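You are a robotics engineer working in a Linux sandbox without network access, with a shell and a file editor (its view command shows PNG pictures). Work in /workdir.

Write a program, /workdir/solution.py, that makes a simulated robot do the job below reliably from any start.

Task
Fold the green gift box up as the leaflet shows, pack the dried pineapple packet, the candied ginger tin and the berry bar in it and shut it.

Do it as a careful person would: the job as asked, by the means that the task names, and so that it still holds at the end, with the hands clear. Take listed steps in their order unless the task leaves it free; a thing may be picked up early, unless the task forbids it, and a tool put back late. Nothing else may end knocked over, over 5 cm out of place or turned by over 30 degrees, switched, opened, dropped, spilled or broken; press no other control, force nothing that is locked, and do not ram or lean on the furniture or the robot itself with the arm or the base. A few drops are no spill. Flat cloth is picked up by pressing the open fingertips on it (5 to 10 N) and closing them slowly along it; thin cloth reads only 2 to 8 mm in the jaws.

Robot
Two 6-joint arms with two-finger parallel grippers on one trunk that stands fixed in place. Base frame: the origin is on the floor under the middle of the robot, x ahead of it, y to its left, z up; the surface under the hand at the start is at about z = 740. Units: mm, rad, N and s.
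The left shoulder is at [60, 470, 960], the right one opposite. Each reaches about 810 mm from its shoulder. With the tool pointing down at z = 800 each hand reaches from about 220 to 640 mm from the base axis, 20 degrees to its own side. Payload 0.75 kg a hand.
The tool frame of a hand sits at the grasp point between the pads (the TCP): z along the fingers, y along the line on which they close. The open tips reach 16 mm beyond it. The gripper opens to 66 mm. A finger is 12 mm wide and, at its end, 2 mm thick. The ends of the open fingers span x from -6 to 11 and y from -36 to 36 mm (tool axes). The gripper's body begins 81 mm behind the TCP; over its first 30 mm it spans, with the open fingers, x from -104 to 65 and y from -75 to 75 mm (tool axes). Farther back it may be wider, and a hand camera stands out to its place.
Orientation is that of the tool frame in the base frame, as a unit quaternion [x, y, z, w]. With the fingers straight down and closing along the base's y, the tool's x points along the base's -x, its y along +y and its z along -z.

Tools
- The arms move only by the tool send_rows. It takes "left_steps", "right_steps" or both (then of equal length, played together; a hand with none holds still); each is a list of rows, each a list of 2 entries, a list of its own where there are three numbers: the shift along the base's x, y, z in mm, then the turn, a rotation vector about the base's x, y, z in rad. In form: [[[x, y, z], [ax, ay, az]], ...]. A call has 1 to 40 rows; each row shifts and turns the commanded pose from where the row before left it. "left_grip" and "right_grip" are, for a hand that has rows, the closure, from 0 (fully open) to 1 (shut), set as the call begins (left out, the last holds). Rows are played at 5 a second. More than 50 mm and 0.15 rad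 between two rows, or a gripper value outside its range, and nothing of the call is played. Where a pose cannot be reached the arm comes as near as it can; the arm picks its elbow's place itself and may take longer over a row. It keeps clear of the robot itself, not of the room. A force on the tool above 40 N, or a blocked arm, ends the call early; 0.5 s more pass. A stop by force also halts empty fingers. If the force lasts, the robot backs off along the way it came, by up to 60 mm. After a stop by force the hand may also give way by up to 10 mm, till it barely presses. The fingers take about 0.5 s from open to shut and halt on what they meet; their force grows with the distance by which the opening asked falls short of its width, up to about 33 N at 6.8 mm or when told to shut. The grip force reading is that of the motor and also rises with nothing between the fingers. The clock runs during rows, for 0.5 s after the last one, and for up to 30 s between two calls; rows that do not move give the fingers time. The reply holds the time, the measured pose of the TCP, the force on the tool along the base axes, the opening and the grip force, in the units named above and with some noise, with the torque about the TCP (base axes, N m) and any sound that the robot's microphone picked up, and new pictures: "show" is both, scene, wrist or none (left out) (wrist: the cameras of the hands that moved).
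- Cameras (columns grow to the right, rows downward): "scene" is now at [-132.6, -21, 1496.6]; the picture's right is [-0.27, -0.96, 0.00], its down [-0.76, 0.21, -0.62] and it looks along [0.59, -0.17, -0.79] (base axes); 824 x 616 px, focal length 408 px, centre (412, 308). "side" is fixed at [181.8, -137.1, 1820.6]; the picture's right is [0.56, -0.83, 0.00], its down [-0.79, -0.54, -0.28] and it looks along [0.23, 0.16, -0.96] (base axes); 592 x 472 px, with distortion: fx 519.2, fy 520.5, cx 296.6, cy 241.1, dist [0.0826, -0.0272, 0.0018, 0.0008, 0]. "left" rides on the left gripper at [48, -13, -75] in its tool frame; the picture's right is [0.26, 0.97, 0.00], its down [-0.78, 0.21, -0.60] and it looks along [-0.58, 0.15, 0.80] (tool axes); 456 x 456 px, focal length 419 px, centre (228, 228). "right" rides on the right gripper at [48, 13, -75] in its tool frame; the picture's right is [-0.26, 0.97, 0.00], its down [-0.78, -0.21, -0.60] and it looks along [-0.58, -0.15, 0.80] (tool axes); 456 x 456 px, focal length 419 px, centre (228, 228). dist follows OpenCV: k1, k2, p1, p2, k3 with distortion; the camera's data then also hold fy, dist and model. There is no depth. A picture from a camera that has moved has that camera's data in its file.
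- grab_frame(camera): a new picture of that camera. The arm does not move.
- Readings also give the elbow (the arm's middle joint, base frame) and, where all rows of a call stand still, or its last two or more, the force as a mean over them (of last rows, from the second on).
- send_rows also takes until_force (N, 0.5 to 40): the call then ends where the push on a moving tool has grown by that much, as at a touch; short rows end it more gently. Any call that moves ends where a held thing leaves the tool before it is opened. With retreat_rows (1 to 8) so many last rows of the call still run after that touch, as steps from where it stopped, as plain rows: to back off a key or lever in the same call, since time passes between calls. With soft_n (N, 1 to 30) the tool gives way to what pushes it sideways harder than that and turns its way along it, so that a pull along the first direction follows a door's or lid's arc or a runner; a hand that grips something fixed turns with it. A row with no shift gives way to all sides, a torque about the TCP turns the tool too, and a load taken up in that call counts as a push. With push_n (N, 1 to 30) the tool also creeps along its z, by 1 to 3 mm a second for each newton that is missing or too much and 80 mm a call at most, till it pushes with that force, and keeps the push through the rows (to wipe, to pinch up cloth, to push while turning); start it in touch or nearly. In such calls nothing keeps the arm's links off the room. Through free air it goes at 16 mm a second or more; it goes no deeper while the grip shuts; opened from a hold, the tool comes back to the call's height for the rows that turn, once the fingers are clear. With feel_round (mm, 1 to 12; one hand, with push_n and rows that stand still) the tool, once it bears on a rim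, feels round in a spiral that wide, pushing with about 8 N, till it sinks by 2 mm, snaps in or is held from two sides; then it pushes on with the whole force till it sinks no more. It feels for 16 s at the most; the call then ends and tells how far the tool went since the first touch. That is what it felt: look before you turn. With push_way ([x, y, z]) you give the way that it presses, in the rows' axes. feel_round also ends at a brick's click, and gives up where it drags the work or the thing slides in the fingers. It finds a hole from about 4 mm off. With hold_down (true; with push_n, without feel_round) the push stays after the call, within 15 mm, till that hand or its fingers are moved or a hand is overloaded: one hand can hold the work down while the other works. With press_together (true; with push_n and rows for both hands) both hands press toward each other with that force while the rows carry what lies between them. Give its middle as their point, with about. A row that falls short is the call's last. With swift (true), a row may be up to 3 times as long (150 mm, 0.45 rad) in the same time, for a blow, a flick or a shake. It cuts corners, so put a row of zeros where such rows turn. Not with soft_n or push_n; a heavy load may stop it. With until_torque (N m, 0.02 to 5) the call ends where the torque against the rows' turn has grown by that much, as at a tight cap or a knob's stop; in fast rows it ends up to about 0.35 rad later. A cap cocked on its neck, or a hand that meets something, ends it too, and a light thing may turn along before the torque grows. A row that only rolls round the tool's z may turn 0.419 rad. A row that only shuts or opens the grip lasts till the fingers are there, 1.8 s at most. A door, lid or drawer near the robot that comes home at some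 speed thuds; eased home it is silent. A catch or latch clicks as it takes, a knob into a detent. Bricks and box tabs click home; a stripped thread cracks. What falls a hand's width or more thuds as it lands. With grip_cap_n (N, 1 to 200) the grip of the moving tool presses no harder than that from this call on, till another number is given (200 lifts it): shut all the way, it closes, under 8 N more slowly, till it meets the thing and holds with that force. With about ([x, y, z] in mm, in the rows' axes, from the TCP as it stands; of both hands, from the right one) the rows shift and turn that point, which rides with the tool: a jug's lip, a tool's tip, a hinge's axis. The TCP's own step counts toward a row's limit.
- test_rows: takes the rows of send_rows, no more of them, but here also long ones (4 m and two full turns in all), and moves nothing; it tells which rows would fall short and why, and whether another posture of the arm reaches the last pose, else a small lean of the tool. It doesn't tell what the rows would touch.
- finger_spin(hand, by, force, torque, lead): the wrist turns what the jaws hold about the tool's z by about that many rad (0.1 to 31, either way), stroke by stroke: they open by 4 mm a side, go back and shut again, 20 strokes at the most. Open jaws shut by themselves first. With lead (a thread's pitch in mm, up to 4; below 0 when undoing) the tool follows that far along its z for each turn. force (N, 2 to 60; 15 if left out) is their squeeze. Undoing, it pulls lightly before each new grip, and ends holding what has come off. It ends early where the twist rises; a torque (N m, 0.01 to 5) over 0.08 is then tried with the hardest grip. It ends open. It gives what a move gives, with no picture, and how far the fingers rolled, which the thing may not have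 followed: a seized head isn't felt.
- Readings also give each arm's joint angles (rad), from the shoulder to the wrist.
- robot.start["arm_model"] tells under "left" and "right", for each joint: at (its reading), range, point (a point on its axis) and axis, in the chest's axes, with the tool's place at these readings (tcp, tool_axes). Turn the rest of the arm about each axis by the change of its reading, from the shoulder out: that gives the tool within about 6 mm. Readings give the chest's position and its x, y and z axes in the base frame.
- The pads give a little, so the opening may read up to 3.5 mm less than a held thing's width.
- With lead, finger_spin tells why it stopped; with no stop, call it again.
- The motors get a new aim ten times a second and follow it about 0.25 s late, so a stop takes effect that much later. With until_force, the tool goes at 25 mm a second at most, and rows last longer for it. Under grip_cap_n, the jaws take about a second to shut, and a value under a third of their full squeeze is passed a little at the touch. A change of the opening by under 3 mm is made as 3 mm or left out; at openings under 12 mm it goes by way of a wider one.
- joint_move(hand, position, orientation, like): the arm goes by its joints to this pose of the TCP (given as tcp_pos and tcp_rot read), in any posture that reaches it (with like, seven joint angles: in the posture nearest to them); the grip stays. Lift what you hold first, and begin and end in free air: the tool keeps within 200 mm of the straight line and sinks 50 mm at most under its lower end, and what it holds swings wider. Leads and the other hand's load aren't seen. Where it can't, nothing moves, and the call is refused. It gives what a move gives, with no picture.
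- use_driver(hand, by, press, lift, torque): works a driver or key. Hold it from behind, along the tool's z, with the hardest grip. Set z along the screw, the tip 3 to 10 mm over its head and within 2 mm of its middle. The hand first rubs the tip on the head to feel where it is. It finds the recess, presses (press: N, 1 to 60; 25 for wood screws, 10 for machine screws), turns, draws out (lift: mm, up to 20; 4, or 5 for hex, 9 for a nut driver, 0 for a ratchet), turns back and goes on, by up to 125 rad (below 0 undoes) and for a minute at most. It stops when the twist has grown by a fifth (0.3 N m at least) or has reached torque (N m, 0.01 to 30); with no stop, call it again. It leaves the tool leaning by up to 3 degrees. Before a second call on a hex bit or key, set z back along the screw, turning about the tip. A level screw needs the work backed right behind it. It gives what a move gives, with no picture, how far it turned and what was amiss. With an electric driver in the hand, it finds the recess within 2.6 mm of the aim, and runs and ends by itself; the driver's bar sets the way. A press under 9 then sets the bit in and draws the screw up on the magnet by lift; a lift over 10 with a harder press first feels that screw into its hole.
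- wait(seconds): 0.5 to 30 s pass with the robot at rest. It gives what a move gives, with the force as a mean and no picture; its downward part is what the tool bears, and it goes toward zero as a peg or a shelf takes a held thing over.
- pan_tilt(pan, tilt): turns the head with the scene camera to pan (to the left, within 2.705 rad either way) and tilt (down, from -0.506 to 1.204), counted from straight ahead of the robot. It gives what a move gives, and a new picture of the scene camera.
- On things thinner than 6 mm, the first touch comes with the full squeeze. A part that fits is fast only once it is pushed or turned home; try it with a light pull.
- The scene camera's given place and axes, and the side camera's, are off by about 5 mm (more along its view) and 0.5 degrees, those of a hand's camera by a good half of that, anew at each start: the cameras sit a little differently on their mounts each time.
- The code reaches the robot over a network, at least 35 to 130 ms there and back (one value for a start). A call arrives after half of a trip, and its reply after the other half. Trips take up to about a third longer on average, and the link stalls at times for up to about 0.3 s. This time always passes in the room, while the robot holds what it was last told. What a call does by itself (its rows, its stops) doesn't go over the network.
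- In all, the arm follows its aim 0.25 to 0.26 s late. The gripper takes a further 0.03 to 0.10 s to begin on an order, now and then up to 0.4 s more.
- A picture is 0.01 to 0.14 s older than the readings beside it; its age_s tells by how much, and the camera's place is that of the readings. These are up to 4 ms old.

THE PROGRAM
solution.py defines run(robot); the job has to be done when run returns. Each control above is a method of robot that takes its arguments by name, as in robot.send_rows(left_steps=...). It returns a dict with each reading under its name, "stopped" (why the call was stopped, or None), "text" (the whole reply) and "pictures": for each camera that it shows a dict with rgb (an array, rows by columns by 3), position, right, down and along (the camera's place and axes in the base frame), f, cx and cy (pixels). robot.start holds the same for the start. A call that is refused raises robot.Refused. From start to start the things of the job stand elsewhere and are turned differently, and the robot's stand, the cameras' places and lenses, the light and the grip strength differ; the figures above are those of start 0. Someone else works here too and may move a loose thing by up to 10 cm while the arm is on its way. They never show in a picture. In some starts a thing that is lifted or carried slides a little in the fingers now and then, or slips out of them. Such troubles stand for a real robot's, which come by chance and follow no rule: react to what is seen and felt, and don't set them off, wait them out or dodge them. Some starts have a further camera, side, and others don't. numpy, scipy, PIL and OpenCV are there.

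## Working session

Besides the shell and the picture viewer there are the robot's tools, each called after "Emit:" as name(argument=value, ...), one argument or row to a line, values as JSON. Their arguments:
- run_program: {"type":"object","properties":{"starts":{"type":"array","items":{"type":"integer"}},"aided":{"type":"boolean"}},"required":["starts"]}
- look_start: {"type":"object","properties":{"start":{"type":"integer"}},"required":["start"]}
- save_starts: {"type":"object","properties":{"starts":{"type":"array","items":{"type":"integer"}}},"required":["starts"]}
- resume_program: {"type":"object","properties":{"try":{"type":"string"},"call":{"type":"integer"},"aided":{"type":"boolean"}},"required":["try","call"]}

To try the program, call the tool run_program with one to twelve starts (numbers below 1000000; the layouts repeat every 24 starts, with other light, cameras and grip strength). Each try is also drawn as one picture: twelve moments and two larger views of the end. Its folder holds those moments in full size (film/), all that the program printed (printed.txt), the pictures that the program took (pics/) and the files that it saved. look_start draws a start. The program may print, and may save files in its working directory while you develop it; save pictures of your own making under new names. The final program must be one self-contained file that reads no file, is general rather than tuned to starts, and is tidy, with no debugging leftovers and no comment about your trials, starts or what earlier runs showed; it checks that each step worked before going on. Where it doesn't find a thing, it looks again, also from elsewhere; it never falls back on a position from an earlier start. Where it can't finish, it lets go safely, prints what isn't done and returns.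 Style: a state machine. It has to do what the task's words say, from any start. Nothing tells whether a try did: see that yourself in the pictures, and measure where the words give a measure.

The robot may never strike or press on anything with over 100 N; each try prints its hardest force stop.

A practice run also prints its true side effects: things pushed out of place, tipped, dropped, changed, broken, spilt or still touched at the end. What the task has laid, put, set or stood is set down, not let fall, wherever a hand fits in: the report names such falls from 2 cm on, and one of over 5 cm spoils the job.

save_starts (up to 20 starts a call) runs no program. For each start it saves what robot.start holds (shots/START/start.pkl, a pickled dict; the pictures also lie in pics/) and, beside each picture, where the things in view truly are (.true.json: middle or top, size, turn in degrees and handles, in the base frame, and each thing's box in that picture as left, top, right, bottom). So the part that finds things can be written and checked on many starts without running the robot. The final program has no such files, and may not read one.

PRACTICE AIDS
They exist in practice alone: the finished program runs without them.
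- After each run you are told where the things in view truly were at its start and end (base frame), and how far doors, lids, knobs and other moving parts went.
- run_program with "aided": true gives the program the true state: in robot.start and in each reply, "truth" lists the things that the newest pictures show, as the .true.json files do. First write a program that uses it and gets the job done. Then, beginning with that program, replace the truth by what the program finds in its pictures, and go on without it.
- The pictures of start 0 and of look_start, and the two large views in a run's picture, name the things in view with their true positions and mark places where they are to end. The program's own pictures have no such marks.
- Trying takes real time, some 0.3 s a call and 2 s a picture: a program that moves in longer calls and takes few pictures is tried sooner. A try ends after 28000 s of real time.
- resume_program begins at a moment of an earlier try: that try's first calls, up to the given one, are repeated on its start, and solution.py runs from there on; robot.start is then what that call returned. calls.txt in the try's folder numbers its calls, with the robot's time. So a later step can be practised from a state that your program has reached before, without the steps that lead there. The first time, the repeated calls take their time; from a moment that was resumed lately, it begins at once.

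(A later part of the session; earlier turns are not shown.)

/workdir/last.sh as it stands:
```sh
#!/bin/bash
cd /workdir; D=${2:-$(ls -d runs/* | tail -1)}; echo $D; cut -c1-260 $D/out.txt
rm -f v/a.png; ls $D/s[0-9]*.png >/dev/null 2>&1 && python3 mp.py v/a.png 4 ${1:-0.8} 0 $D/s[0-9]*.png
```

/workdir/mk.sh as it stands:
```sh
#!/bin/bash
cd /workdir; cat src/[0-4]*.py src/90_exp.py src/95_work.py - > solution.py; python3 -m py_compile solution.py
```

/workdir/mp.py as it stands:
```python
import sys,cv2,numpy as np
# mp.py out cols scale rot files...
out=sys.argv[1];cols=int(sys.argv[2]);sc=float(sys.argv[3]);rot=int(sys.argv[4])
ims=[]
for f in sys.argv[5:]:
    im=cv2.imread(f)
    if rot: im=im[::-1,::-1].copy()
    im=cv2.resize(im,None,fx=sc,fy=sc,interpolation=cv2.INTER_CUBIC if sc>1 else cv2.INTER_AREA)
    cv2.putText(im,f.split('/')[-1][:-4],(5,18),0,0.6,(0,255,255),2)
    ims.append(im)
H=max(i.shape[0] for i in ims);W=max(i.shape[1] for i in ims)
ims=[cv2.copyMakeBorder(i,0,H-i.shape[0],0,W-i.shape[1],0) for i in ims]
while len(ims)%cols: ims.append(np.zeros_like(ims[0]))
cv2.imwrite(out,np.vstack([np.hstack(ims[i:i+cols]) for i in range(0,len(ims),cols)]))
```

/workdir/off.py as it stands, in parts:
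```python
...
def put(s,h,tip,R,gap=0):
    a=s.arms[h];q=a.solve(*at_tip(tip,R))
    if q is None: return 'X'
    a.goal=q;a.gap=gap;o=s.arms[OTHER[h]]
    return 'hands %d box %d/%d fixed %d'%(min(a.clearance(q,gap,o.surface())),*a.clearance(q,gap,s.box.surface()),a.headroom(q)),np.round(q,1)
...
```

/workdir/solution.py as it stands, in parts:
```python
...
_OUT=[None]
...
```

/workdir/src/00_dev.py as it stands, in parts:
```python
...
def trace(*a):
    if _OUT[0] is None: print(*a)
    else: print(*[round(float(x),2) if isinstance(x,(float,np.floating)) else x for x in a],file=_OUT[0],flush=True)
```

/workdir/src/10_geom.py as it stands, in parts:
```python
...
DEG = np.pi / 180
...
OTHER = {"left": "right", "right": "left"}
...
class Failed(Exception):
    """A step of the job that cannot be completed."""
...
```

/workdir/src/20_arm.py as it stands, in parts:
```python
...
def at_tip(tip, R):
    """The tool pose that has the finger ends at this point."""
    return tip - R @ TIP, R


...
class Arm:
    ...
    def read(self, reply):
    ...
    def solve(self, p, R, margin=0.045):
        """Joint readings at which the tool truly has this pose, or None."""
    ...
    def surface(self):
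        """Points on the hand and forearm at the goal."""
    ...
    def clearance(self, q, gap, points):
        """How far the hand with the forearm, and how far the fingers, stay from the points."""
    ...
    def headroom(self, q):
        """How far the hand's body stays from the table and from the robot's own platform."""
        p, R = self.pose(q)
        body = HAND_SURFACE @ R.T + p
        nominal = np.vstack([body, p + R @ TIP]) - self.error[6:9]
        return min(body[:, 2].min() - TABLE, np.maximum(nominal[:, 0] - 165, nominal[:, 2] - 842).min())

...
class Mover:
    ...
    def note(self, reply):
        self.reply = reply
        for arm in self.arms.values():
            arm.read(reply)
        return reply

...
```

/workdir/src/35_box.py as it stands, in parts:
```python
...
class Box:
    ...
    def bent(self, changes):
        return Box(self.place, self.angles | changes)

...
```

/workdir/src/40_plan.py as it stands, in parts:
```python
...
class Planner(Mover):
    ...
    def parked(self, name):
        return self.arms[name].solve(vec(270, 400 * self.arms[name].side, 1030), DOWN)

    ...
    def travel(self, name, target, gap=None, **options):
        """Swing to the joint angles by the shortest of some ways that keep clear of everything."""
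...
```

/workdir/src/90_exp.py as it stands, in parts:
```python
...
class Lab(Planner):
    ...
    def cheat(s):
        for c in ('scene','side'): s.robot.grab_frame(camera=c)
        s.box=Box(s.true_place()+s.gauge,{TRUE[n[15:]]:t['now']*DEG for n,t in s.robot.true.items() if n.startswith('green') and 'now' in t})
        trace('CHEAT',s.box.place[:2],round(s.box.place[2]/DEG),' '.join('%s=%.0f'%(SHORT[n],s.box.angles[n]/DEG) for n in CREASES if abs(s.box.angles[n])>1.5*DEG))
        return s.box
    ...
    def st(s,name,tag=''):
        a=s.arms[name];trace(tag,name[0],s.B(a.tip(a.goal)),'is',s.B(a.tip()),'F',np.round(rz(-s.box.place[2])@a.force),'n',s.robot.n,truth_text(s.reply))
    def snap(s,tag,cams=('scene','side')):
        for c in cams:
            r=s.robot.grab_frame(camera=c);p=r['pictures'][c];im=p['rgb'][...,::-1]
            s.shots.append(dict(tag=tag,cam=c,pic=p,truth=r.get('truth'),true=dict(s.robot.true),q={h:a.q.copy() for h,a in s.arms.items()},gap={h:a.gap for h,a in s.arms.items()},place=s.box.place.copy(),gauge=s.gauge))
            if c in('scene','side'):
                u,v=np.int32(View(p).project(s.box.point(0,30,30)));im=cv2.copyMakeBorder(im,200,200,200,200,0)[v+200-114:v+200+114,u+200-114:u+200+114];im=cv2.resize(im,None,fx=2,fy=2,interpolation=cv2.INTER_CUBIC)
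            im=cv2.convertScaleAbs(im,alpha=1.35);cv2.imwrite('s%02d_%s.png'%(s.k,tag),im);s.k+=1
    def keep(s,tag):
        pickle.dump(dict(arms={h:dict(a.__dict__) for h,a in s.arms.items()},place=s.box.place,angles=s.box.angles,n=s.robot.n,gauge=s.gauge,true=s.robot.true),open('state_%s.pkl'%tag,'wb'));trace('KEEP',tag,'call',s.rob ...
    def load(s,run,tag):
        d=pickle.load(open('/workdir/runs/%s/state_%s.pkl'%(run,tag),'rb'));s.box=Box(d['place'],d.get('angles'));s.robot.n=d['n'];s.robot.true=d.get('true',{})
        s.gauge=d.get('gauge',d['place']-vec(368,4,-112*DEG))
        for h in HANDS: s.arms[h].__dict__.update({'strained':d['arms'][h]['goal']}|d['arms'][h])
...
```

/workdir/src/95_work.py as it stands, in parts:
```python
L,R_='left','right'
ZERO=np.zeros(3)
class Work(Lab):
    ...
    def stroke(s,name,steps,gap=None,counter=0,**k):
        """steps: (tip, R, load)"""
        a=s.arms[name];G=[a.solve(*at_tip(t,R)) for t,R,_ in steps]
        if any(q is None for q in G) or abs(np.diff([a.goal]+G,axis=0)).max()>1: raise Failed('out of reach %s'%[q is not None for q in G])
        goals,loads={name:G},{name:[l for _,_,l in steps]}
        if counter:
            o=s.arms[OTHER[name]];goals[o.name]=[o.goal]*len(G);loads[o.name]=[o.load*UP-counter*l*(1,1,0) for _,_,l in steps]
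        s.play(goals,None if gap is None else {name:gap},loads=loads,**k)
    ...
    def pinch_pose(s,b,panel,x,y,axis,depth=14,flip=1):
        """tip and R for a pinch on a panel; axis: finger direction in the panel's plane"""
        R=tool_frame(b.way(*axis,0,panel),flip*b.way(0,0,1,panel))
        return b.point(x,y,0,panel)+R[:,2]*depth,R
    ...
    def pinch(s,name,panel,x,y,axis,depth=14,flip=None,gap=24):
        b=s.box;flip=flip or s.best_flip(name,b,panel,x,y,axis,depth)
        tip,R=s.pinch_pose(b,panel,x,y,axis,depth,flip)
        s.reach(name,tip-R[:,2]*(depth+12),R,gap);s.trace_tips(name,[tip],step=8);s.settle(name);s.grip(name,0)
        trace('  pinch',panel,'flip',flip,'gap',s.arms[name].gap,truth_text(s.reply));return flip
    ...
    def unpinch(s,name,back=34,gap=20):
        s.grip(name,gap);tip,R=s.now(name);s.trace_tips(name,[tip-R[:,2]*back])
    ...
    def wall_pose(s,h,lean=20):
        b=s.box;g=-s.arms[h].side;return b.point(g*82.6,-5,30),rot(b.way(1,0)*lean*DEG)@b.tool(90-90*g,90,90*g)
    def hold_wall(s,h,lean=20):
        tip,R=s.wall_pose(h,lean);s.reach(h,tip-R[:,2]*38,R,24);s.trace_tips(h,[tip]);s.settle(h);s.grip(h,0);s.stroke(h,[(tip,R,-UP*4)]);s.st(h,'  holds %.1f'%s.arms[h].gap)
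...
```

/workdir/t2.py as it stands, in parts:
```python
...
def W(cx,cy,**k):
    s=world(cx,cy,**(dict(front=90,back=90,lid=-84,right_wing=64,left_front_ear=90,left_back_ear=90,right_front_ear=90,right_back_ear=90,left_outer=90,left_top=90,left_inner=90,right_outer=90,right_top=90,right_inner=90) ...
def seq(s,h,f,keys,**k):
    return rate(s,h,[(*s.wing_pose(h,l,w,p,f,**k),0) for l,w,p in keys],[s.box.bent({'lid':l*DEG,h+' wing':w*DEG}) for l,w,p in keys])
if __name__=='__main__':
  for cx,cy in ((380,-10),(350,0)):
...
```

View /workdir/v/a.png

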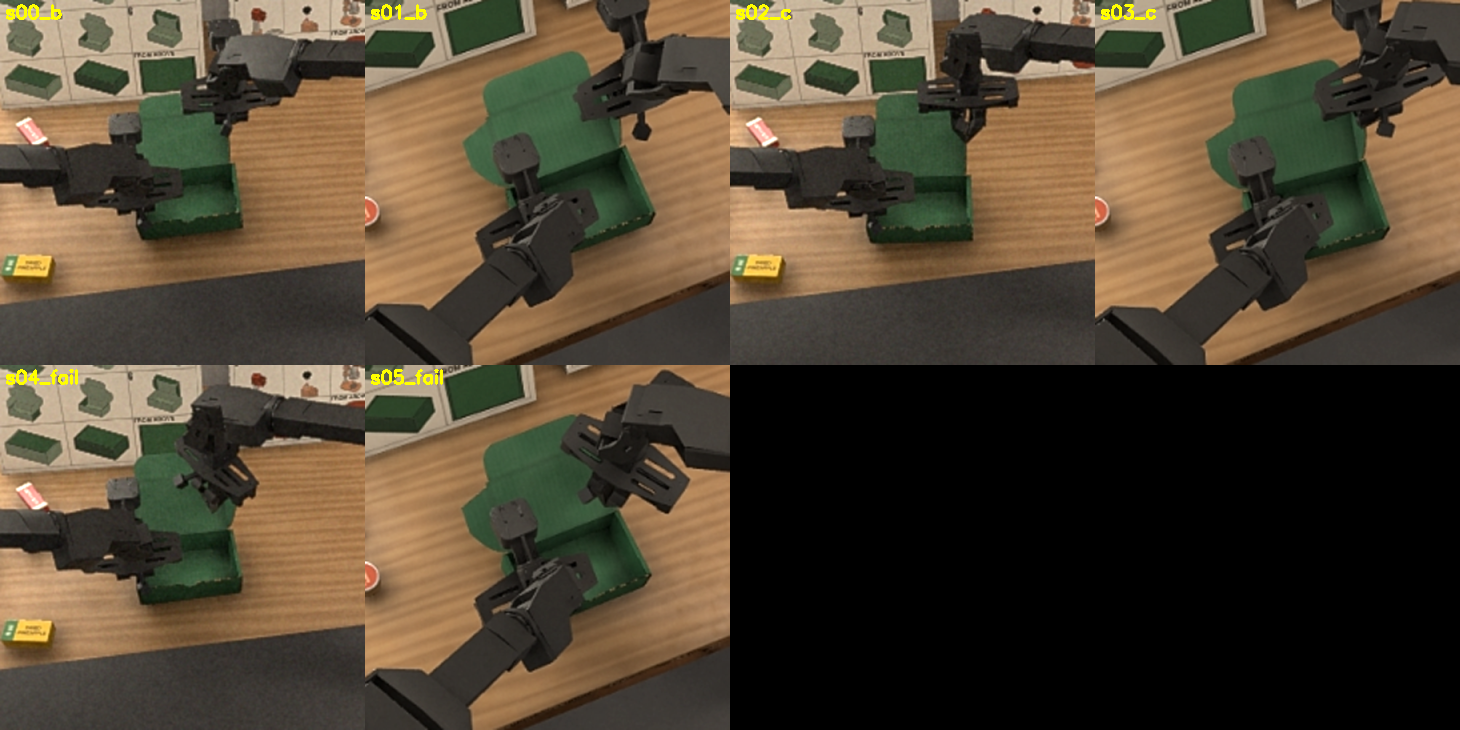

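```bash
cd /workdir && cat > t3.py <<'E'
exec(open('t2.py').read().split("if __name__")[0])
for cx,cy in ((370,-10),(400,-10)):
  for lean in (0,20):
    s=W(cx,cy);print(cx,cy,lean,put(s,'left',*s.wall_pose('left',lean)))
    for f in (1,-1):
      for p in (0,15,30):
        print(' crank',f,p,[seq(s,'right',f,[(l,w,p)]) for l,w in ((-84,64),(-40,64),(0,64),(20,64),(20,40))])
E
python3 t3.py | sed 's/array//g; s/\.[0-9]*//g; s/  */ /g'
```

```text
370 -10 0 ('hands 231 box 70/-1 fixed 124', ([-0, 0, 1, 0 , 1 , -0]))
 crank 1 0 [([ 94, 81, 136, 82, 43]), ([ 75, 81, 114, 117, 19 ]), ([ 95, 29 , 6, 125, 79 ]), ([ 93, 23, -9, 118, 103]), None]
 crank 1 15 [([104, 80, 133, 65, 66]), None, ([ 89, 50, 39, 127 , 57]), ([ 88, 42, -13, 124, 85]), None]
 crank 1 30 [([112, 78 , 117, 38 , 91]), ([ 91, 78 , 167, 97, 30]), ([ 80, 73, 74, 123, 35]), ([ 80, 55 , 10, 126, 65]), ([ 79, 78 , 33, 134, 57])]
 crank -1 0 [([ 87, 81, 135, 84, 42]), ([ 74, 57, 83, 117, 20]), ([ 95, 34, 6, 125, 79]), ([ 93, 28, -47, 117, 104]), None]
 crank -1 15 [([104, 78, 135, 67, 65]), None, ([ 89, 51, 33 , 127, 58]), ([ 88, 45, -16, 124, 86]), None]
 crank -1 30 [([112, 76, 124, 41, 90]), ([ 90, 76, 130, 98, 29]), ([ 81, 73 , 58, 124, 36]), ([ 80, 59, 6, 126, 66]), ([ 76, 76, 25, 134, 59])]
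370 -10 20 ('hands 234 box 59/-1 fixed 97', ([-1 , 0, 1, 0, 0, -1]))
 crank 1 0 [([ 97, 81, 136, 82, 43]), ([ 75 , 81, 114, 117, 19 ]), ([ 77 , 29 , 6, 125, 79 ]), ([ 95, 23, -9, 118, 103]), None]
 crank 1 15 [([109, 80, 133, 65, 66]), None, ([ 72, 50, 39, 127 , 57]), ([ 85, 42, -13, 124, 85]), None]
 crank 1 30 [([120, 78 , 117, 38 , 91]), ([ 88, 78 , 167, 97, 30]), ([ 70, 73, 74, 123, 35]), ([ 71, 55 , 10, 126, 65]), ([ 83, 78 , 33, 134, 57])]
 crank -1 0 [([ 97, 81, 135, 84, 42]), ([ 73, 57, 83, 117, 20]), ([ 77, 34, 6, 125, 79]), ([ 95, 28, -47, 117, 104]), None]
 crank -1 15 [([109, 78, 135, 67, 65]), None, ([ 72, 51, 33 , 127, 58]), ([ 87, 45, -16, 124, 86]), None]
 crank -1 30 [([120, 76, 124, 41, 90]), ([ 87, 76, 130, 98, 29]), ([ 70, 73 , 58, 124, 36]), ([ 75, 59, 6, 126, 66]), ([ 82, 76, 25, 134, 59])]
400 -10 0 ('hands 231 box 70/-1 fixed 124', ([-0, 0, 1, 0 , 1, -0]))
 crank 1 0 [([ 94, 81, 136, 74, 47]), ([ 75, 81, 114, 112, 16]), ([ 95, 29 , 36, 122, 76]), ([ 93, 23, -1, 115, 101]), ([ 89, 58 , 8, 123, 98])]
 crank 1 15 [([104, 80, 133, 53, 71]), None, ([ 89, 50, 46, 123, 54]), ([ 88, 42, 13, 121, 83]), None]
 crank 1 30 [None, ([ 91, 78 , 167, 90, 33]), ([ 80, 73, 86, 120, 32]), ([ 80, 55 , 16, 123, 63]), None]
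 crank -1 0 [([ 87, 81, 135, 75, 46]), ([ 74, 57, 83, 113, 17 ]), ([ 95, 34, 6, 121, 77]), ([ 93, 28, -47, 114, 101]), ([ 89, 54, -35, 122, 98])]
 crank -1 15 [([104, 78, 135, 55, 70]), None, ([ 89, 51, 35, 123, 55]), ([ 88, 45, -16, 121, 84]), None]
 crank -1 30 [None, ([ 90, 76, 155, 92, 32]), ([ 81, 73 , 69, 120, 33]), ([ 80, 59, 13, 123, 63]), None]
400 -10 20 ('hands 235 box 59/-1 fixed 97', ([-1 , 0, 1, 0, 0, -1]))
 crank 1 0 [([ 97, 81, 136, 74, 47]), ([ 75 , 81, 114, 112, 16]), ([ 77 , 29 , 36, 122, 76]), ([ 95, 23, -1, 115, 101]), ([ 95, 58 , 8, 123, 98])]
 crank 1 15 [([109, 80, 133, 53, 71]), None, ([ 72, 50, 46, 123, 54]), ([ 85, 42, 13, 121, 83]), None]
 crank 1 30 [None, ([ 88, 78 , 167, 90, 33]), ([ 70, 73, 86, 120, 32]), ([ 71, 55 , 16, 123, 63]), None]
 crank -1 0 [([ 97, 81, 135, 75, 46]), ([ 73, 57, 83, 113, 17 ]), ([ 77, 34, 6, 121, 77]), ([ 95, 28, -47, 114, 101]), ([ 95, 54, -35, 122, 98])]
 crank -1 15 [([109, 78, 135, 55, 70]), None, ([ 72, 51, 35, 123, 55]), ([ 87, 45, -16, 121, 84]), None]
 crank -1 30 [None, ([ 87, 76, 155, 92, 32]), ([ 70, 73 , 69, 120, 33]), ([ 75, 59, 13, 123, 63]), None]
```

```bash
cd /workdir && cat >> src/95_work.py <<'E'
    def states(s,keys,step=7):
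        """boxes along keys of crease angles in degrees"""
        out=[s.box]
        for key in keys:
            a=out[-1].angles;n=1+int(max(abs(v-a[k]/DEG) for k,v in key.items())/step);b0=out[-1]
            out+=[b0.bent({k:a[k]+(v*DEG-a[k])*t for k,v in key.items()}) for t in np.arange(1,n+1)/n]
        return out
    def merit(s,h,poses,boxes):
        a=s.arms[h];Q=[a.solve(*at_tip(*p)) for p in poses]
        if any(q is None for q in Q) or abs(np.diff(Q[1:],axis=0)).max()>.6: return -99
        o=s.arms[OTHER[h]].surface()
        return min(min(min(a.clearance(q,10,o))-12,a.clearance(q,10,b.surface())[0],a.headroom(q)+10,(q[2]-.33)*150,(q[4]-.2)*150) for q,b in list(zip(Q,boxes))[::2])
    def handle(s,h,panel,grasps,keys,dwell=None,load=ZERO,back=36):
        B=s.states([k for k in keys if k!='dwell']);best=(-50,)
        for g in grasps:
            P=[s.pinch_pose(b,panel,*g) for b in B];R=P[0][1];Re=P[-1][1]
            m=s.merit(h,[(P[0][0]-R[:,2]*(g[3]+12),R)]+P+[(P[-1][0]-Re[:,2]*back,Re)],[B[0]]+B+[B[-1]])
            if m>best[0]: best=m,g
        if len(best)<2: raise Failed('no grasp')
        g=best[1];trace('  grasp',panel,np.round(np.hstack(g),2),'merit',best[0]);s.pinch(h,panel,*g)
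        for k in keys:
            if k=='dwell': s.note(s.robot.wait(seconds=4));continue
            B=s.states([k]);s.stroke(h,[(*s.pinch_pose(b,panel,*g),load) for b in B]);s.box=B[-1];s.st(h,'  %s'%k)
        s.unpinch(h,back,24);s.st(h,'  off')
    def wing_grasps(s,h,pitches,d=30,y=168):
        g=-s.arms[h].side
        return [(g*(76.5+d),y,(-g*np.cos(p*DEG),-np.sin(p*DEG)),0,f) for p in pitches for f in (1,-1)]
E
sed -i 's/s.reach(name,tip-R\[:,2\]\*(depth+12),R,gap);s.trace_tips(name,\[tip\],step=8)/s.reach(name,tip-R[:,2]*(max(depth,16)+12),R,gap);s.trace_tips(name,[tip],step=8)/' src/95_work.py
./mk.sh <<'E'
def exp(s):
    s.load('063_start12','tray');b=s.cheat()
    s.hold_wall(L)
    s.handle(R_,'right wing',s.wing_grasps(R_,(25,30,35),y=163),[{'lid':-40},{'lid':20},'dwell',{'lid':-15}]);s.cheat();s.snap('a');s.keep('lidup')
    s.handle(R_,'right wing',s.wing_grasps(R_,(50,60,70,80,90),d=28,y=172),[{'lid':0},{'right wing':152},'dwell',{'right wing':92},{'lid':-10}]);s.cheat();s.snap('b');s.keep('rw')
    s.unpinch(L,45,24);s.travel(L,s.parked(L));s.cheat();s.hold_wall(R_)
    s.handle(L,'left wing',s.wing_grasps(L,(50,60,70,80,90),d=28,y=172),[{'lid':0},{'left wing':152},'dwell',{'left wing':92},{'lid':-10}]);s.cheat();s.snap('c');s.keep('lw')
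E
```

```text
(no output)
```

Emit:
resume_program(
  try="063_start12",
  call=335,
  aided=true,
)

```text
start 12: the program ran to its end; ended at 746 s after 13 calls; force stops 0; side effects: giftbox left side is still touched; giftbox left inner is still touched; picture: runs/064_start12/film.png
truly, at the start (base frame, mm): green gift box middle [368.0, 4.0, 741.0], turned -112.0 degrees; dried pineapple packet middle [271.0, 241.0, 753.0], turned 171.0 degrees; green gift box inside top [371.0, 3.0, 742.0], turned -112.0 degrees; candied ginger tin middle [461.0, 250.0, 753.0], turned 5.0 degrees; berry bar middle [565.0, 259.0, 750.0], turned 122.0 degrees; lamp post middle [531.0, 348.0, 835.0], turned -90.0 degrees; lamp post middle [531.0, 402.0, 835.0], turned -90.0 degrees; green gift box right outer wall middle [326.0, -99.0, 741.0], turned to -0.0 degrees (shut 90.0, open 0.0); kale marker middle [415.0, 375.0, 775.0], turned -90.0 degrees; basil marker middle [465.0, 375.0, 775.0], turned -90.0 degrees; green gift box right wall top middle [316.0, -124.0, 741.0], turned to -0.0 degrees (shut 90.0, open 0.0); green gift box back wall middle [438.0, -24.0, 741.0], turned to -0.0 degrees (shut 90.0, open 0.0); green gift box right back ear middle [398.0, -121.0, 741.0], turned to 0.0 degrees (shut 90.0, open 0.0); green gift box front wall middle [297.0, 32.0, 741.0], turned to 0.0 degrees (shut 90.0, open 0.0); green gift box right front ear middle [259.0, -66.0, 741.0], turned to -0.0 degrees (shut 90.0, open 0.0); chard marker middle [365.0, 375.0, 775.0], turned -90.0 degrees
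truly, at the end (base frame, mm): green gift box middle [365.0, -23.0, 741.0], turned -89.0 degrees; dried pineapple packet middle [271.0, 241.0, 753.0], turned 171.0 degrees; green gift box inside top [369.0, -23.0, 742.0], turned -89.0 degrees; candied ginger tin middle [461.0, 250.0, 753.0], turned 5.0 degrees; berry bar middle [565.0, 259.0, 750.0], turned 122.0 degrees; green gift box left wall top middle [363.0, 60.0, 791.0], turned to 94.8 degrees (shut 90.0, open 0.0); green gift box left outer wall middle [363.0, 63.0, 766.0], turned to 89.8 degrees (shut 90.0, open 0.0); green gift box front wall middle [314.0, -24.0, 766.0], turned to 90.6 degrees (shut 90.0, open 0.0); green gift box back wall middle [415.0, -22.0, 766.0], turned to 90.3 degrees (shut 90.0, open 0.0); green gift box left lid wing middle [465.0, 75.0, 797.0], turned to -1.2 degrees (shut 90.0, open 0.0); green gift box lid middle [465.0, -21.0, 798.0], turned to -83.2 degrees (shut 90.0, open 0.0); green gift box right inner wall middle [366.0, -104.0, 767.0], turned to 88.9 degrees (shut 90.0, open 0.0); green gift box right wall top middle [366.0, -107.0, 792.0], turned to 90.3 degrees (shut 90.0, open 0.0); green gift box tuck flap middle [536.0, -20.0, 807.0], turned to 0.1 degrees (shut 90.0, open 0.0); green gift box right lid wing middle [466.0, -107.0, 814.0], turned to 63.1 degrees (shut 90.0, open 0.0); filler cap middle [280.0, 340.0, 749.0], turned -90.0 degrees
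truly, parts that move: green gift box right outer wall turns from 90 (shut) to 0 (open) degrees: -0 at the start, -0 to 89.5 on the way, 89.5 at the end; green gift box right wall top turns from 90 (shut) to 0 (open) degrees: -0 at the start, -0 to 90.3 on the way, 90.3 at the end; green gift box back wall turns from 90 (shut) to 0 (open) degrees: -0 at the start, -0 to 90.4 on the way, 90.3 at the end; green gift box right back ear turns from 90 (shut) to 0 (open) degrees: 0 at the start, 0 to 0 on the way, 0 at the end; green gift box front wall turns from 90 (shut) to 0 (open) degrees: 0 at the start, 0 to 90.7 on the way, 90.6 at the end; green gift box right front ear turns from 90 (shut) to 0 (open) degrees: -0 at the start, -0 to -0 on the way, -0 at the end; green gift box tuck flap turns from 90 (shut) to 0 (open) degrees: 0.1 at the start, 0.1 to 0.1 on the way, 0.1 at the end; green gift box left wall top turns from 90 (shut) to 0 (open) degrees: 95.5 at the start, 94.4 to 95.8 on the way, 94.8 at the end
```

```bash
cd /workdir && ./last.sh
```

```text
runs/064_start12
CHEAT [369.77 -11.79] -89 F=91 B=90 Lid=-83 lFE=89 lBE=89 lO=90 lT=94 lI=85 rFE=89 rBE=89 rW=63 rO=90 rT=90 rI=88
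  holds 5.6 l [-82.6  -5.   30.8] is [-82.8  -5.3  30.4] F [ 4.  2. 10.] n 346 B=90 F=91 Lid=-83 lI=86 lO=90 lT=95 rI=89 rO=90 rT=90 ~365,-23,741/-89/0
FAIL Failed('no grasp') [('exp', 1094), ('handle', 1082)]
```

```bash
cd /workdir && cat > dry.py <<'E'
# kinematic dry run of solution.py's exp
import sys,os,pickle
exec(open('/workdir/solution.py').read());os.makedirs('/tmp/dry',exist_ok=True);os.chdir('/tmp/dry')
class Fake:
    start=pickle.load(open('/workdir/shots/12/start.pkl','rb'));Refused=KeyError
    def wait(s,**k): return s.start
class Dry(Work):
    def send(s,commands,gaps=None,*a,**k):
        for h in commands: s.arms[h].q=s.arms[h].goal;s.arms[h].command=commands[h][-1]
        for h,g in (gaps or {}).items(): s.arms[h].gap=g
        s.robot.n+=1
    def note(s,r): return r
    def cheat(s): return s.box
    def snap(s,*a): pass
    def st(s,*a): pass
    def synchronise(s,h): pass
s=Dry(Fake());_OUT[0]=sys.stdout
if len(sys.argv)>1: exec(open('/workdir/'+sys.argv[1]).read())
else: exp(s)
E
cat > t4.py <<'E'
s.load('063_start12','tray');s.hold_wall(L);a=s.arms[R_]
for g in s.wing_grasps(R_,(0,10,25,35),y=163):
  print(np.round(np.hstack(g),2),[None if q is None else tuple(np.round(q[3:]*57).astype(int).tolist()) for q in [a.solve(*at_tip(*s.pinch_pose(s.box.bent({'lid':l*DEG}),'right wing',*g))) for l in range(-84,21,13)]])
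E
python3 dry.py t4.py
```

```text
[106.5 163.   -1.   -0.    0.    1. ] [(29, 41, 11), (27, 24, 9), None, (-141, 12, 171), None, None, None, (-144, 90, 171), (-145, 106, 168)]
[106.5 163.   -1.   -0.    0.   -1. ] [(30, 40, -169), (28, 23, -171), None, (-142, 13, -6), (-146, 33, -4), (-146, 53, -5), (-145, 73, -6), (-145, 91, -8), (-146, 106, -11)]
[106.5  163.    -0.98  -0.17   0.     1.  ] [(30, 56, 10), (28, 39, 7), (24, 22, 7), None, (-137, 15, 163), (-142, 36, 168), (-143, 57, 168), (-142, 77, 168), (-142, 94, 167)]
[106.5  163.    -0.98  -0.17   0.    -1.  ] [(30, 55, -169), None, None, None, (-138, 16, -14), (-143, 37, -11), (-143, 58, -10), (-142, 77, -10), (-142, 95, -12)]
[106.5  163.    -0.91  -0.42   0.     1.  ] [(32, 80, 12), (28, 62, 8), (24, 45, 6), (18, 27, 8), None, (-115, 13, 137), (-133, 33, 155), (-136, 54, 159), (-136, 74, 161)]
[106.5  163.    -0.91  -0.42   0.    -1.  ] [(32, 79, -167), None, None, (18, 26, -171), None, (-118, 14, -39), (-133, 34, -23), (-136, 55, -19), (-137, 74, -17)]
[106.5  163.    -0.82  -0.57   0.     1.  ] [(34, 98, 17), (29, 78, 9), (24, 60, 6), (19, 43, 7), (8, 25, 15), None, (-111, 20, 131), (-127, 39, 148), (-131, 59, 154)]
[106.5  163.    -0.82  -0.57   0.    -1.  ] [(34, 96, -163), (29, 77, -170), None, None, (8, 24, -164), None, (-113, 20, -45), (-127, 40, -30), (-131, 60, -24)]
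```

```bash
cd /workdir && ./mk.sh <<'E'
def exp(s):
    s.load('063_start12','tray');b=s.cheat()
    s.hold_wall(L)
    s.handle(R_,'right wing',s.wing_grasps(R_,(15,20,25,30,35),y=163),[{'lid':-50,'right wing':95},{'lid':20},'dwell',{'lid':-15,'right wing':80}]);s.cheat();s.snap('a');s.keep('lidup')
    s.handle(R_,'right wing',s.wing_grasps(R_,(50,60,70,80,90),d=28,y=172),[{'lid':0},{'right wing':152},'dwell',{'right wing':92},{'lid':-10}]);s.cheat();s.snap('b');s.keep('rw')
    s.unpinch(L,45,24);s.travel(L,s.parked(L));s.travel(R_,s.parked(R_));s.cheat();s.hold_wall(R_)
    s.handle(L,'left wing',s.wing_grasps(L,(50,60,70,80,90),d=28,y=172),[{'lid':0},{'left wing':152},'dwell',{'left wing':92},{'lid':-10}]);s.cheat();s.snap('c');s.keep('lw')
E
python3 dry.py 2>&1 | tail
```

```text
   NEAR 344 right {'hands': 3}
   NEAR 346 right {'hands': 11}
KEEP lidup call 348
  grasp right wing [104.5 172.   -0.   -1.    0.    1. ] merit 21.55
  pinch right wing flip 1 gap 0 
KEEP rw call 358
   NEAR 366 right {'box': 6}
  grasp left wing [-104.5  172.     0.    -1.     0.    -1. ] merit 21.57
  pinch left wing flip -1 gap 0 
KEEP lw call 376
```

```bash
cd /workdir && python3 dry.py 2>&1 | head -8; cat > t4.py <<'E'
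s.load('063_start12','tray');a=s.arms[R_]
for lean in (-15,0,20):
  for out in (0,):
    tip,R=s.wall_pose(L,lean);s.arms[L].goal=s.arms[L].solve(*at_tip(tip,R))
    for w in (80,88,95):
      B=s.states([{'lid':-50,'right wing':w},{'lid':20}])
      print(lean,w,[round(s.merit(R_,[s.pinch_pose(b,'right wing',*g) for b in B],B)) for g in s.wing_grasps(R_,(10,20,25,30,35),y=163)])
E
python3 dry.py t4.py
```

```text
  grasp right wing [106.5  163.    -0.82  -0.57   0.     1.  ] merit -6.31
  pinch right wing flip 1 gap 0 
   NEAR 344 right {'hands': 3}
   NEAR 346 right {'hands': 11}
KEEP lidup call 348
  grasp right wing [104.5 172.   -0.   -1.    0.    1. ] merit 21.55
  pinch right wing flip 1 gap 0 
KEEP rw call 358
-15 80 [-18, -23, -19, -19, -1, -6, 16, 11, 29, 25]
-15 88 [-18, -22, -19, -19, -1, -5, 16, 11, 29, 26]
-15 95 [-18, -23, -19, -19, -1, -6, 15, 11, 15, 15]
0 80 [-18, -23, -19, -19, -1, -6, 16, 11, 29, 25]
0 88 [-18, -22, -19, -19, -1, -5, 16, 11, 19, 19]
0 95 [-18, -23, -19, -19, -1, -6, 6, 5, 11, 8]
20 80 [-18, -23, -19, -19, -1, -6, 16, 11, 22, 22]
20 88 [-18, -22, -19, -19, -1, -5, 5, 3, 5, 4]
20 95 [-18, -23, -19, -19, -11, -12, -9, -12, -9, -9]
```

```bash
cd /workdir && ./mk.sh <<'E'
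def exp(s):
    s.load('063_start12','tray');b=s.cheat()
    s.hold_wall(L)
    s.handle(R_,'right wing',s.wing_grasps(R_,(25,30,35),y=163),[{'lid':-50,'right wing':80},{'lid':20},'dwell',{'lid':-15,'right wing':75}]);s.cheat();s.snap('a');s.keep('lidup')
    s.handle(R_,'right wing',s.wing_grasps(R_,(50,60,70,80,90),d=28,y=172),[{'lid':0},{'right wing':152},'dwell',{'right wing':92},{'lid':-10}]);s.cheat();s.snap('b');s.keep('rw')
    s.unpinch(L,45,24);s.travel(L,s.parked(L));s.travel(R_,s.parked(R_));s.cheat();s.hold_wall(R_)
    s.handle(L,'left wing',s.wing_grasps(L,(50,60,70,80,90),d=28,y=172),[{'lid':0},{'left wing':152},'dwell',{'left wing':92},{'lid':-10}]);s.cheat();s.snap('c');s.keep('lw')
E
python3 dry.py 2>&1 | head -4
```

```text
  grasp right wing [106.5  163.    -0.82  -0.57   0.    -1.  ] merit 22.86
  pinch right wing flip -1 gap 0 
KEEP lidup call 348
  grasp right wing [104.5 172.   -0.   -1.    0.    1. ] merit 21.2
```

Emit:
resume_program(
  try="063_start12",
  call=335,
  aided=true,
)

```text
start 12: the program ran to its end; ended at 871 s after 77 calls; force stops 0; side effects: giftbox right side is still touched; giftbox right inner is still touched; picture: runs/065_start12/film.png
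truly, at the start (base frame, mm): green gift box middle [368.0, 4.0, 741.0], turned -112.0 degrees; dried pineapple packet middle [271.0, 241.0, 753.0], turned 171.0 degrees; green gift box inside top [371.0, 3.0, 742.0], turned -112.0 degrees; candied ginger tin middle [461.0, 250.0, 753.0], turned 5.0 degrees; berry bar middle [565.0, 259.0, 750.0], turned 122.0 degrees; lamp post middle [531.0, 348.0, 835.0], turned -90.0 degrees; lamp post middle [531.0, 402.0, 835.0], turned -90.0 degrees; green gift box right outer wall middle [326.0, -99.0, 741.0], turned to -0.0 degrees (shut 90.0, open 0.0); kale marker middle [415.0, 375.0, 775.0], turned -90.0 degrees; basil marker middle [465.0, 375.0, 775.0], turned -90.0 degrees; green gift box right wall top middle [316.0, -124.0, 741.0], turned to -0.0 degrees (shut 90.0, open 0.0); green gift box back wall middle [438.0, -24.0, 741.0], turned to -0.0 degrees (shut 90.0, open 0.0); green gift box right back ear middle [398.0, -121.0, 741.0], turned to 0.0 degrees (shut 90.0, open 0.0); green gift box front wall middle [297.0, 32.0, 741.0], turned to 0.0 degrees (shut 90.0, open 0.0); green gift box right front ear middle [259.0, -66.0, 741.0], turned to -0.0 degrees (shut 90.0, open 0.0); chard marker middle [365.0, 375.0, 775.0], turned -90.0 degrees
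truly, at the end (base frame, mm): green gift box middle [355.0, -25.0, 741.0], turned -89.0 degrees; dried pineapple packet middle [271.0, 241.0, 753.0], turned 171.0 degrees; green gift box inside top [359.0, -25.0, 742.0], turned -89.0 degrees; candied ginger tin middle [461.0, 250.0, 753.0], turned 5.0 degrees; berry bar middle [565.0, 259.0, 750.0], turned 122.0 degrees; green gift box right wall top middle [357.0, -109.0, 791.0], turned to 91.6 degrees (shut 90.0, open 0.0); green gift box right inner wall middle [357.0, -107.0, 767.0], turned to 89.0 degrees (shut 90.0, open 0.0); green gift box right outer wall middle [357.0, -111.0, 766.0], turned to 89.5 degrees (shut 90.0, open 0.0); green gift box right front ear middle [328.0, -110.0, 764.0], turned to 89.4 degrees (shut 90.0, open 0.0); green gift box right lid wing middle [401.0, -105.0, 845.0], turned to 83.1 degrees (shut 90.0, open 0.0); green gift box left lid wing middle [398.0, 55.0, 846.0], turned to 82.5 degrees (shut 90.0, open 0.0); green gift box tuck flap middle [445.0, -24.0, 903.0], turned to -36.6 degrees (shut 90.0, open 0.0); green gift box front wall middle [305.0, -27.0, 766.0], turned to 90.3 degrees (shut 90.0, open 0.0); green gift box back wall middle [406.0, -24.0, 766.0], turned to 90.7 degrees (shut 90.0, open 0.0); green gift box lid middle [417.0, -24.0, 840.0], turned to -13.4 degrees (shut 90.0, open 0.0); green gift box left wall top middle [354.0, 58.0, 792.0], turned to 95.2 degrees (shut 90.0, open 0.0)
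truly, parts that move: green gift box right outer wall turns from 90 (shut) to 0 (open) degrees: -0 at the start, -0 to 89.5 on the way, 89.5 at the end; green gift box right wall top turns from 90 (shut) to 0 (open) degrees: -0 at the start, -0 to 91.6 on the way, 91.6 at the end; green gift box back wall turns from 90 (shut) to 0 (open) degrees: -0 at the start, -0 to 91.5 on the way, 90.7 at the end; green gift box right back ear turns from 90 (shut) to 0 (open) degrees: 0 at the start, 0 to 0 on the way, 0 at the end; green gift box front wall turns from 90 (shut) to 0 (open) degrees: 0 at the start, 0 to 90.6 on the way, 90.3 at the end; green gift box right front ear turns from 90 (shut) to 0 (open) degrees: -0 at the start, -0 to 89.4 on the way, 89.4 at the end; green gift box left wall top turns from 90 (shut) to 0 (open) degrees: 94.4 at the start, 94.4 to 96.6 on the way, 95.2 at the end; green gift box left inner wall turns from 90 (shut) to 0 (open) degrees: 84.7 at the start, 83.9 to 85.8 on the way, 84 at the end
```

```bash
cd /workdir && ./last.sh
```

```text
runs/065_start12
CHEAT [369.77 -11.79] -89 F=91 B=90 Lid=-83 lFE=89 lBE=89 lO=90 lT=94 lI=85 rFE=89 rBE=89 rW=63 rO=90 rT=90 rI=88
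  holds 5.6 l [-82.6  -5.   30.8] is [-82.3  -4.9  31. ] F [ 0. -1.  8.] n 345 B=90 F=91 Lid=-83 lI=86 lO=90 lT=95 rI=89 rO=90 rT=90 ~364,-23,741/-88/0
  grasp right wing [106.5  163.    -0.82  -0.57   0.    -1.  ] merit 22.86
  pinch right wing flip -1 gap 0.8 B=90 F=90 Lid=-83 lI=86 lO=90 lT=95 rO=90 rT=90 rW=64 ~365,-23,742/-88/0
  {'lid': -50, 'right wing': 80} r [ 81.7  78.  114. ] is [ 90.6  71.3 114.1] F [-4.  6. -1.] n 354 B=92 F=90 Lid=-54 lI=85 lO=90 lT=96 rI=89 rT=90 rW=77 ~359,-26,741/-91/0
  {'lid': 20} r [81.7  1.1 99. ] is [ 94.3 -12.8  96.2] F [-6. -0.  8.] n 355 B=88 F=90 Lid=23 lI=85 lO=90 lT=96 rI=89 rO=89 rT=90 rW=70 ~354,-27,741/-92/0
  {'lid': -15, 'right wing': 75} r [ 84.3  37.7 118.5] is [ 95.    9.5 107.6] F [-3. -1. -3.] n 357 B=88 F=90 Lid=7 lI=86 lO=90 lT=95 rI=89 rO=89 rT=90 rW=70 ~360,-28,741/-89/0
  off r [ 91.9  15.4 145.6] is [109.7  -4.1 134. ] F [-2.  2. -1.] n 359 B=89 F=90 lI=85 lO=90 lT=96 rI=89 rO=89 rT=90 rW=64 ~360,-28,742/-89/1
CHEAT [365.77 -17.79] -89 F=90 B=89 Tk=-37 lFE=89 lBE=89 lO=90 lT=96 lI=85 rFE=89 rBE=89 rW=64 rO=89 rT=90 rI=89
KEEP lidup call 363
  grasp right wing [104.5 172.   -0.   -1.    0.    1. ] merit 30.05
  pinch right wing flip 1 gap 0.8 B=89 F=90 Tk=-37 lO=90 lT=96 rI=89 rT=90 rW=64 ~360,-28,742/-89/1
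  {'lid': 0} r [ 88.8  27.6 122.6] is [ 88.3  27.4 123. ] F [ 3. -4. -0.] n 370 B=90 F=90 Tk=-37 lO=90 lT=96 rI=89 rT=90 rW=64 ~360,-28,742/-89/1
  {'right wing': 152} r [ 51.8  39.6 122.4] is [ 53.1  40.8 123.5] F [ 6. -3.  1.] n 371 B=90 F=90 Lid=-7 Tk=-37 lO=90 lT=96 rI=89 rT=90 rW=143 ~358,-27,742/-90/1
  {'right wing': 92} r [ 75.5  24.7 122.6] is [ 75.4  26.1 123.8] F [-4.  3. -1.] n 373 B=90 F=90 Lid=-5 Tk=-37 lO=90 lT=96 rI=89 rT=90 rW=91 ~358,-27,741/-90/0
  {'lid': -10} r [ 75.5  37.5 126.2] is [ 75.5  38.6 127.6] F [ 3. -3. -1.] n 374 B=90 F=90 Lid=-15 Tk=-37 lO=90 lT=97 rI=89 rT=90 rW=91 ~358,-27,742/-90/1
  off r [ 75.5  44.4 161.5] is [ 72.3  44.8 165.1] F [ 0. -1. -2.] n 376 B=90 F=90 Lid=-15 Tk=-37 lO=90 lT=97 rI=89 rT=90 rW=83 ~359,-27,742/-90/1
CHEAT [364.77 -16.79] -90 F=90 B=90 Lid=-15 Tk=-37 lFE=89 lBE=89 lO=90 lT=97 lI=85 rFE=89 rBE=89 rW=83 rO=89 rT=90 rI=89
KEEP rw call 380
CHEAT [364.77 -16.79] -90 F=90 B=90 Lid=-15 Tk=-37 lFE=89 lBE=89 lO=90 lT=95 lI=85 rFE=89 rBE=89 rW=83 rO=89 rT=90 rI=89
   NEAR 395 right {'box': 7}
  holds 5.6 r [82.6 -5.  30.8] is [81.5 -4.4 31.3] F [ 1. -1.  6.] n 395 B=90 F=90 Lid=-15 Tk=-37 lI=84 lO=90 lT=95 rI=90 rT=91 rW=83 ~358,-25,742/-90/0
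  grasp left wing [-104.5  172.     0.    -1.     0.    -1. ] merit 30.88
  pinch left wing flip -1 gap 0.8 B=90 F=90 Lid=-14 Tk=-37 lI=84 lO=90 lT=95 rI=90 rT=91 rW=83 ~358,-25,742/-90/1
  {'lid': 0} l [-104.5   50.5  122.2] is [-105.6   47.3  122.9] F [ 6.  5. -2.] n 402 B=90 F=90 Tk=-37 lI=84 lO=90 lT=95 lW=-2 rI=90 rT=91 rW=83 ~357,-25,741/-89/0
  {'left wing': 152} l [-51.8  36.8 122.1] is [-57.1  40.2 127.1] F [-8. -5.  1.] n 403 B=90 F=90 Lid=-8 Tk=-37 lI=84 lO=90 lT=95 lW=142 rI=89 rT=91 rW=83 ~355,-26,743/-88/1
  {'left wing': 92} l [-75.5  22.  122. ] is [-79.   23.2 124.2] F [ 6.  5. -1.] n 405 B=91 F=90 Lid=-3 Tk=-37 lI=84 lO=90 lT=95 lW=90 rI=89 rT=91 rW=83 ~356,-26,741/-88/0
  {'lid': -10} l [-75.5  34.6 125.9] is [-78.   36.  129.3] F [-5. -3. -2.] n 406 B=91 F=90 Lid=-13 Tk=-37 lI=84 lO=90 lT=95 lW=90 rI=89 rT=92 rW=83 ~355,-25,742/-88/1
  off l [-75.5  40.7 161.3] is [-74.8  40.  166.5] F [-5. -4. -1.] n 408 B=91 F=90 Lid=-13 Tk=-37 lI=84 lO=90 lT=95 lW=82 rI=89 rT=92 rW=83 ~355,-25,741/-89/0
CHEAT [360.77 -14.79] -89 F=90 B=91 Lid=-13 Tk=-37 lFE=89 lBE=89 lW=82 lO=90 lT=95 lI=84 rFE=89 rBE=89 rW=83 rO=89 rT=92 rI=89
KEEP lw call 412
```

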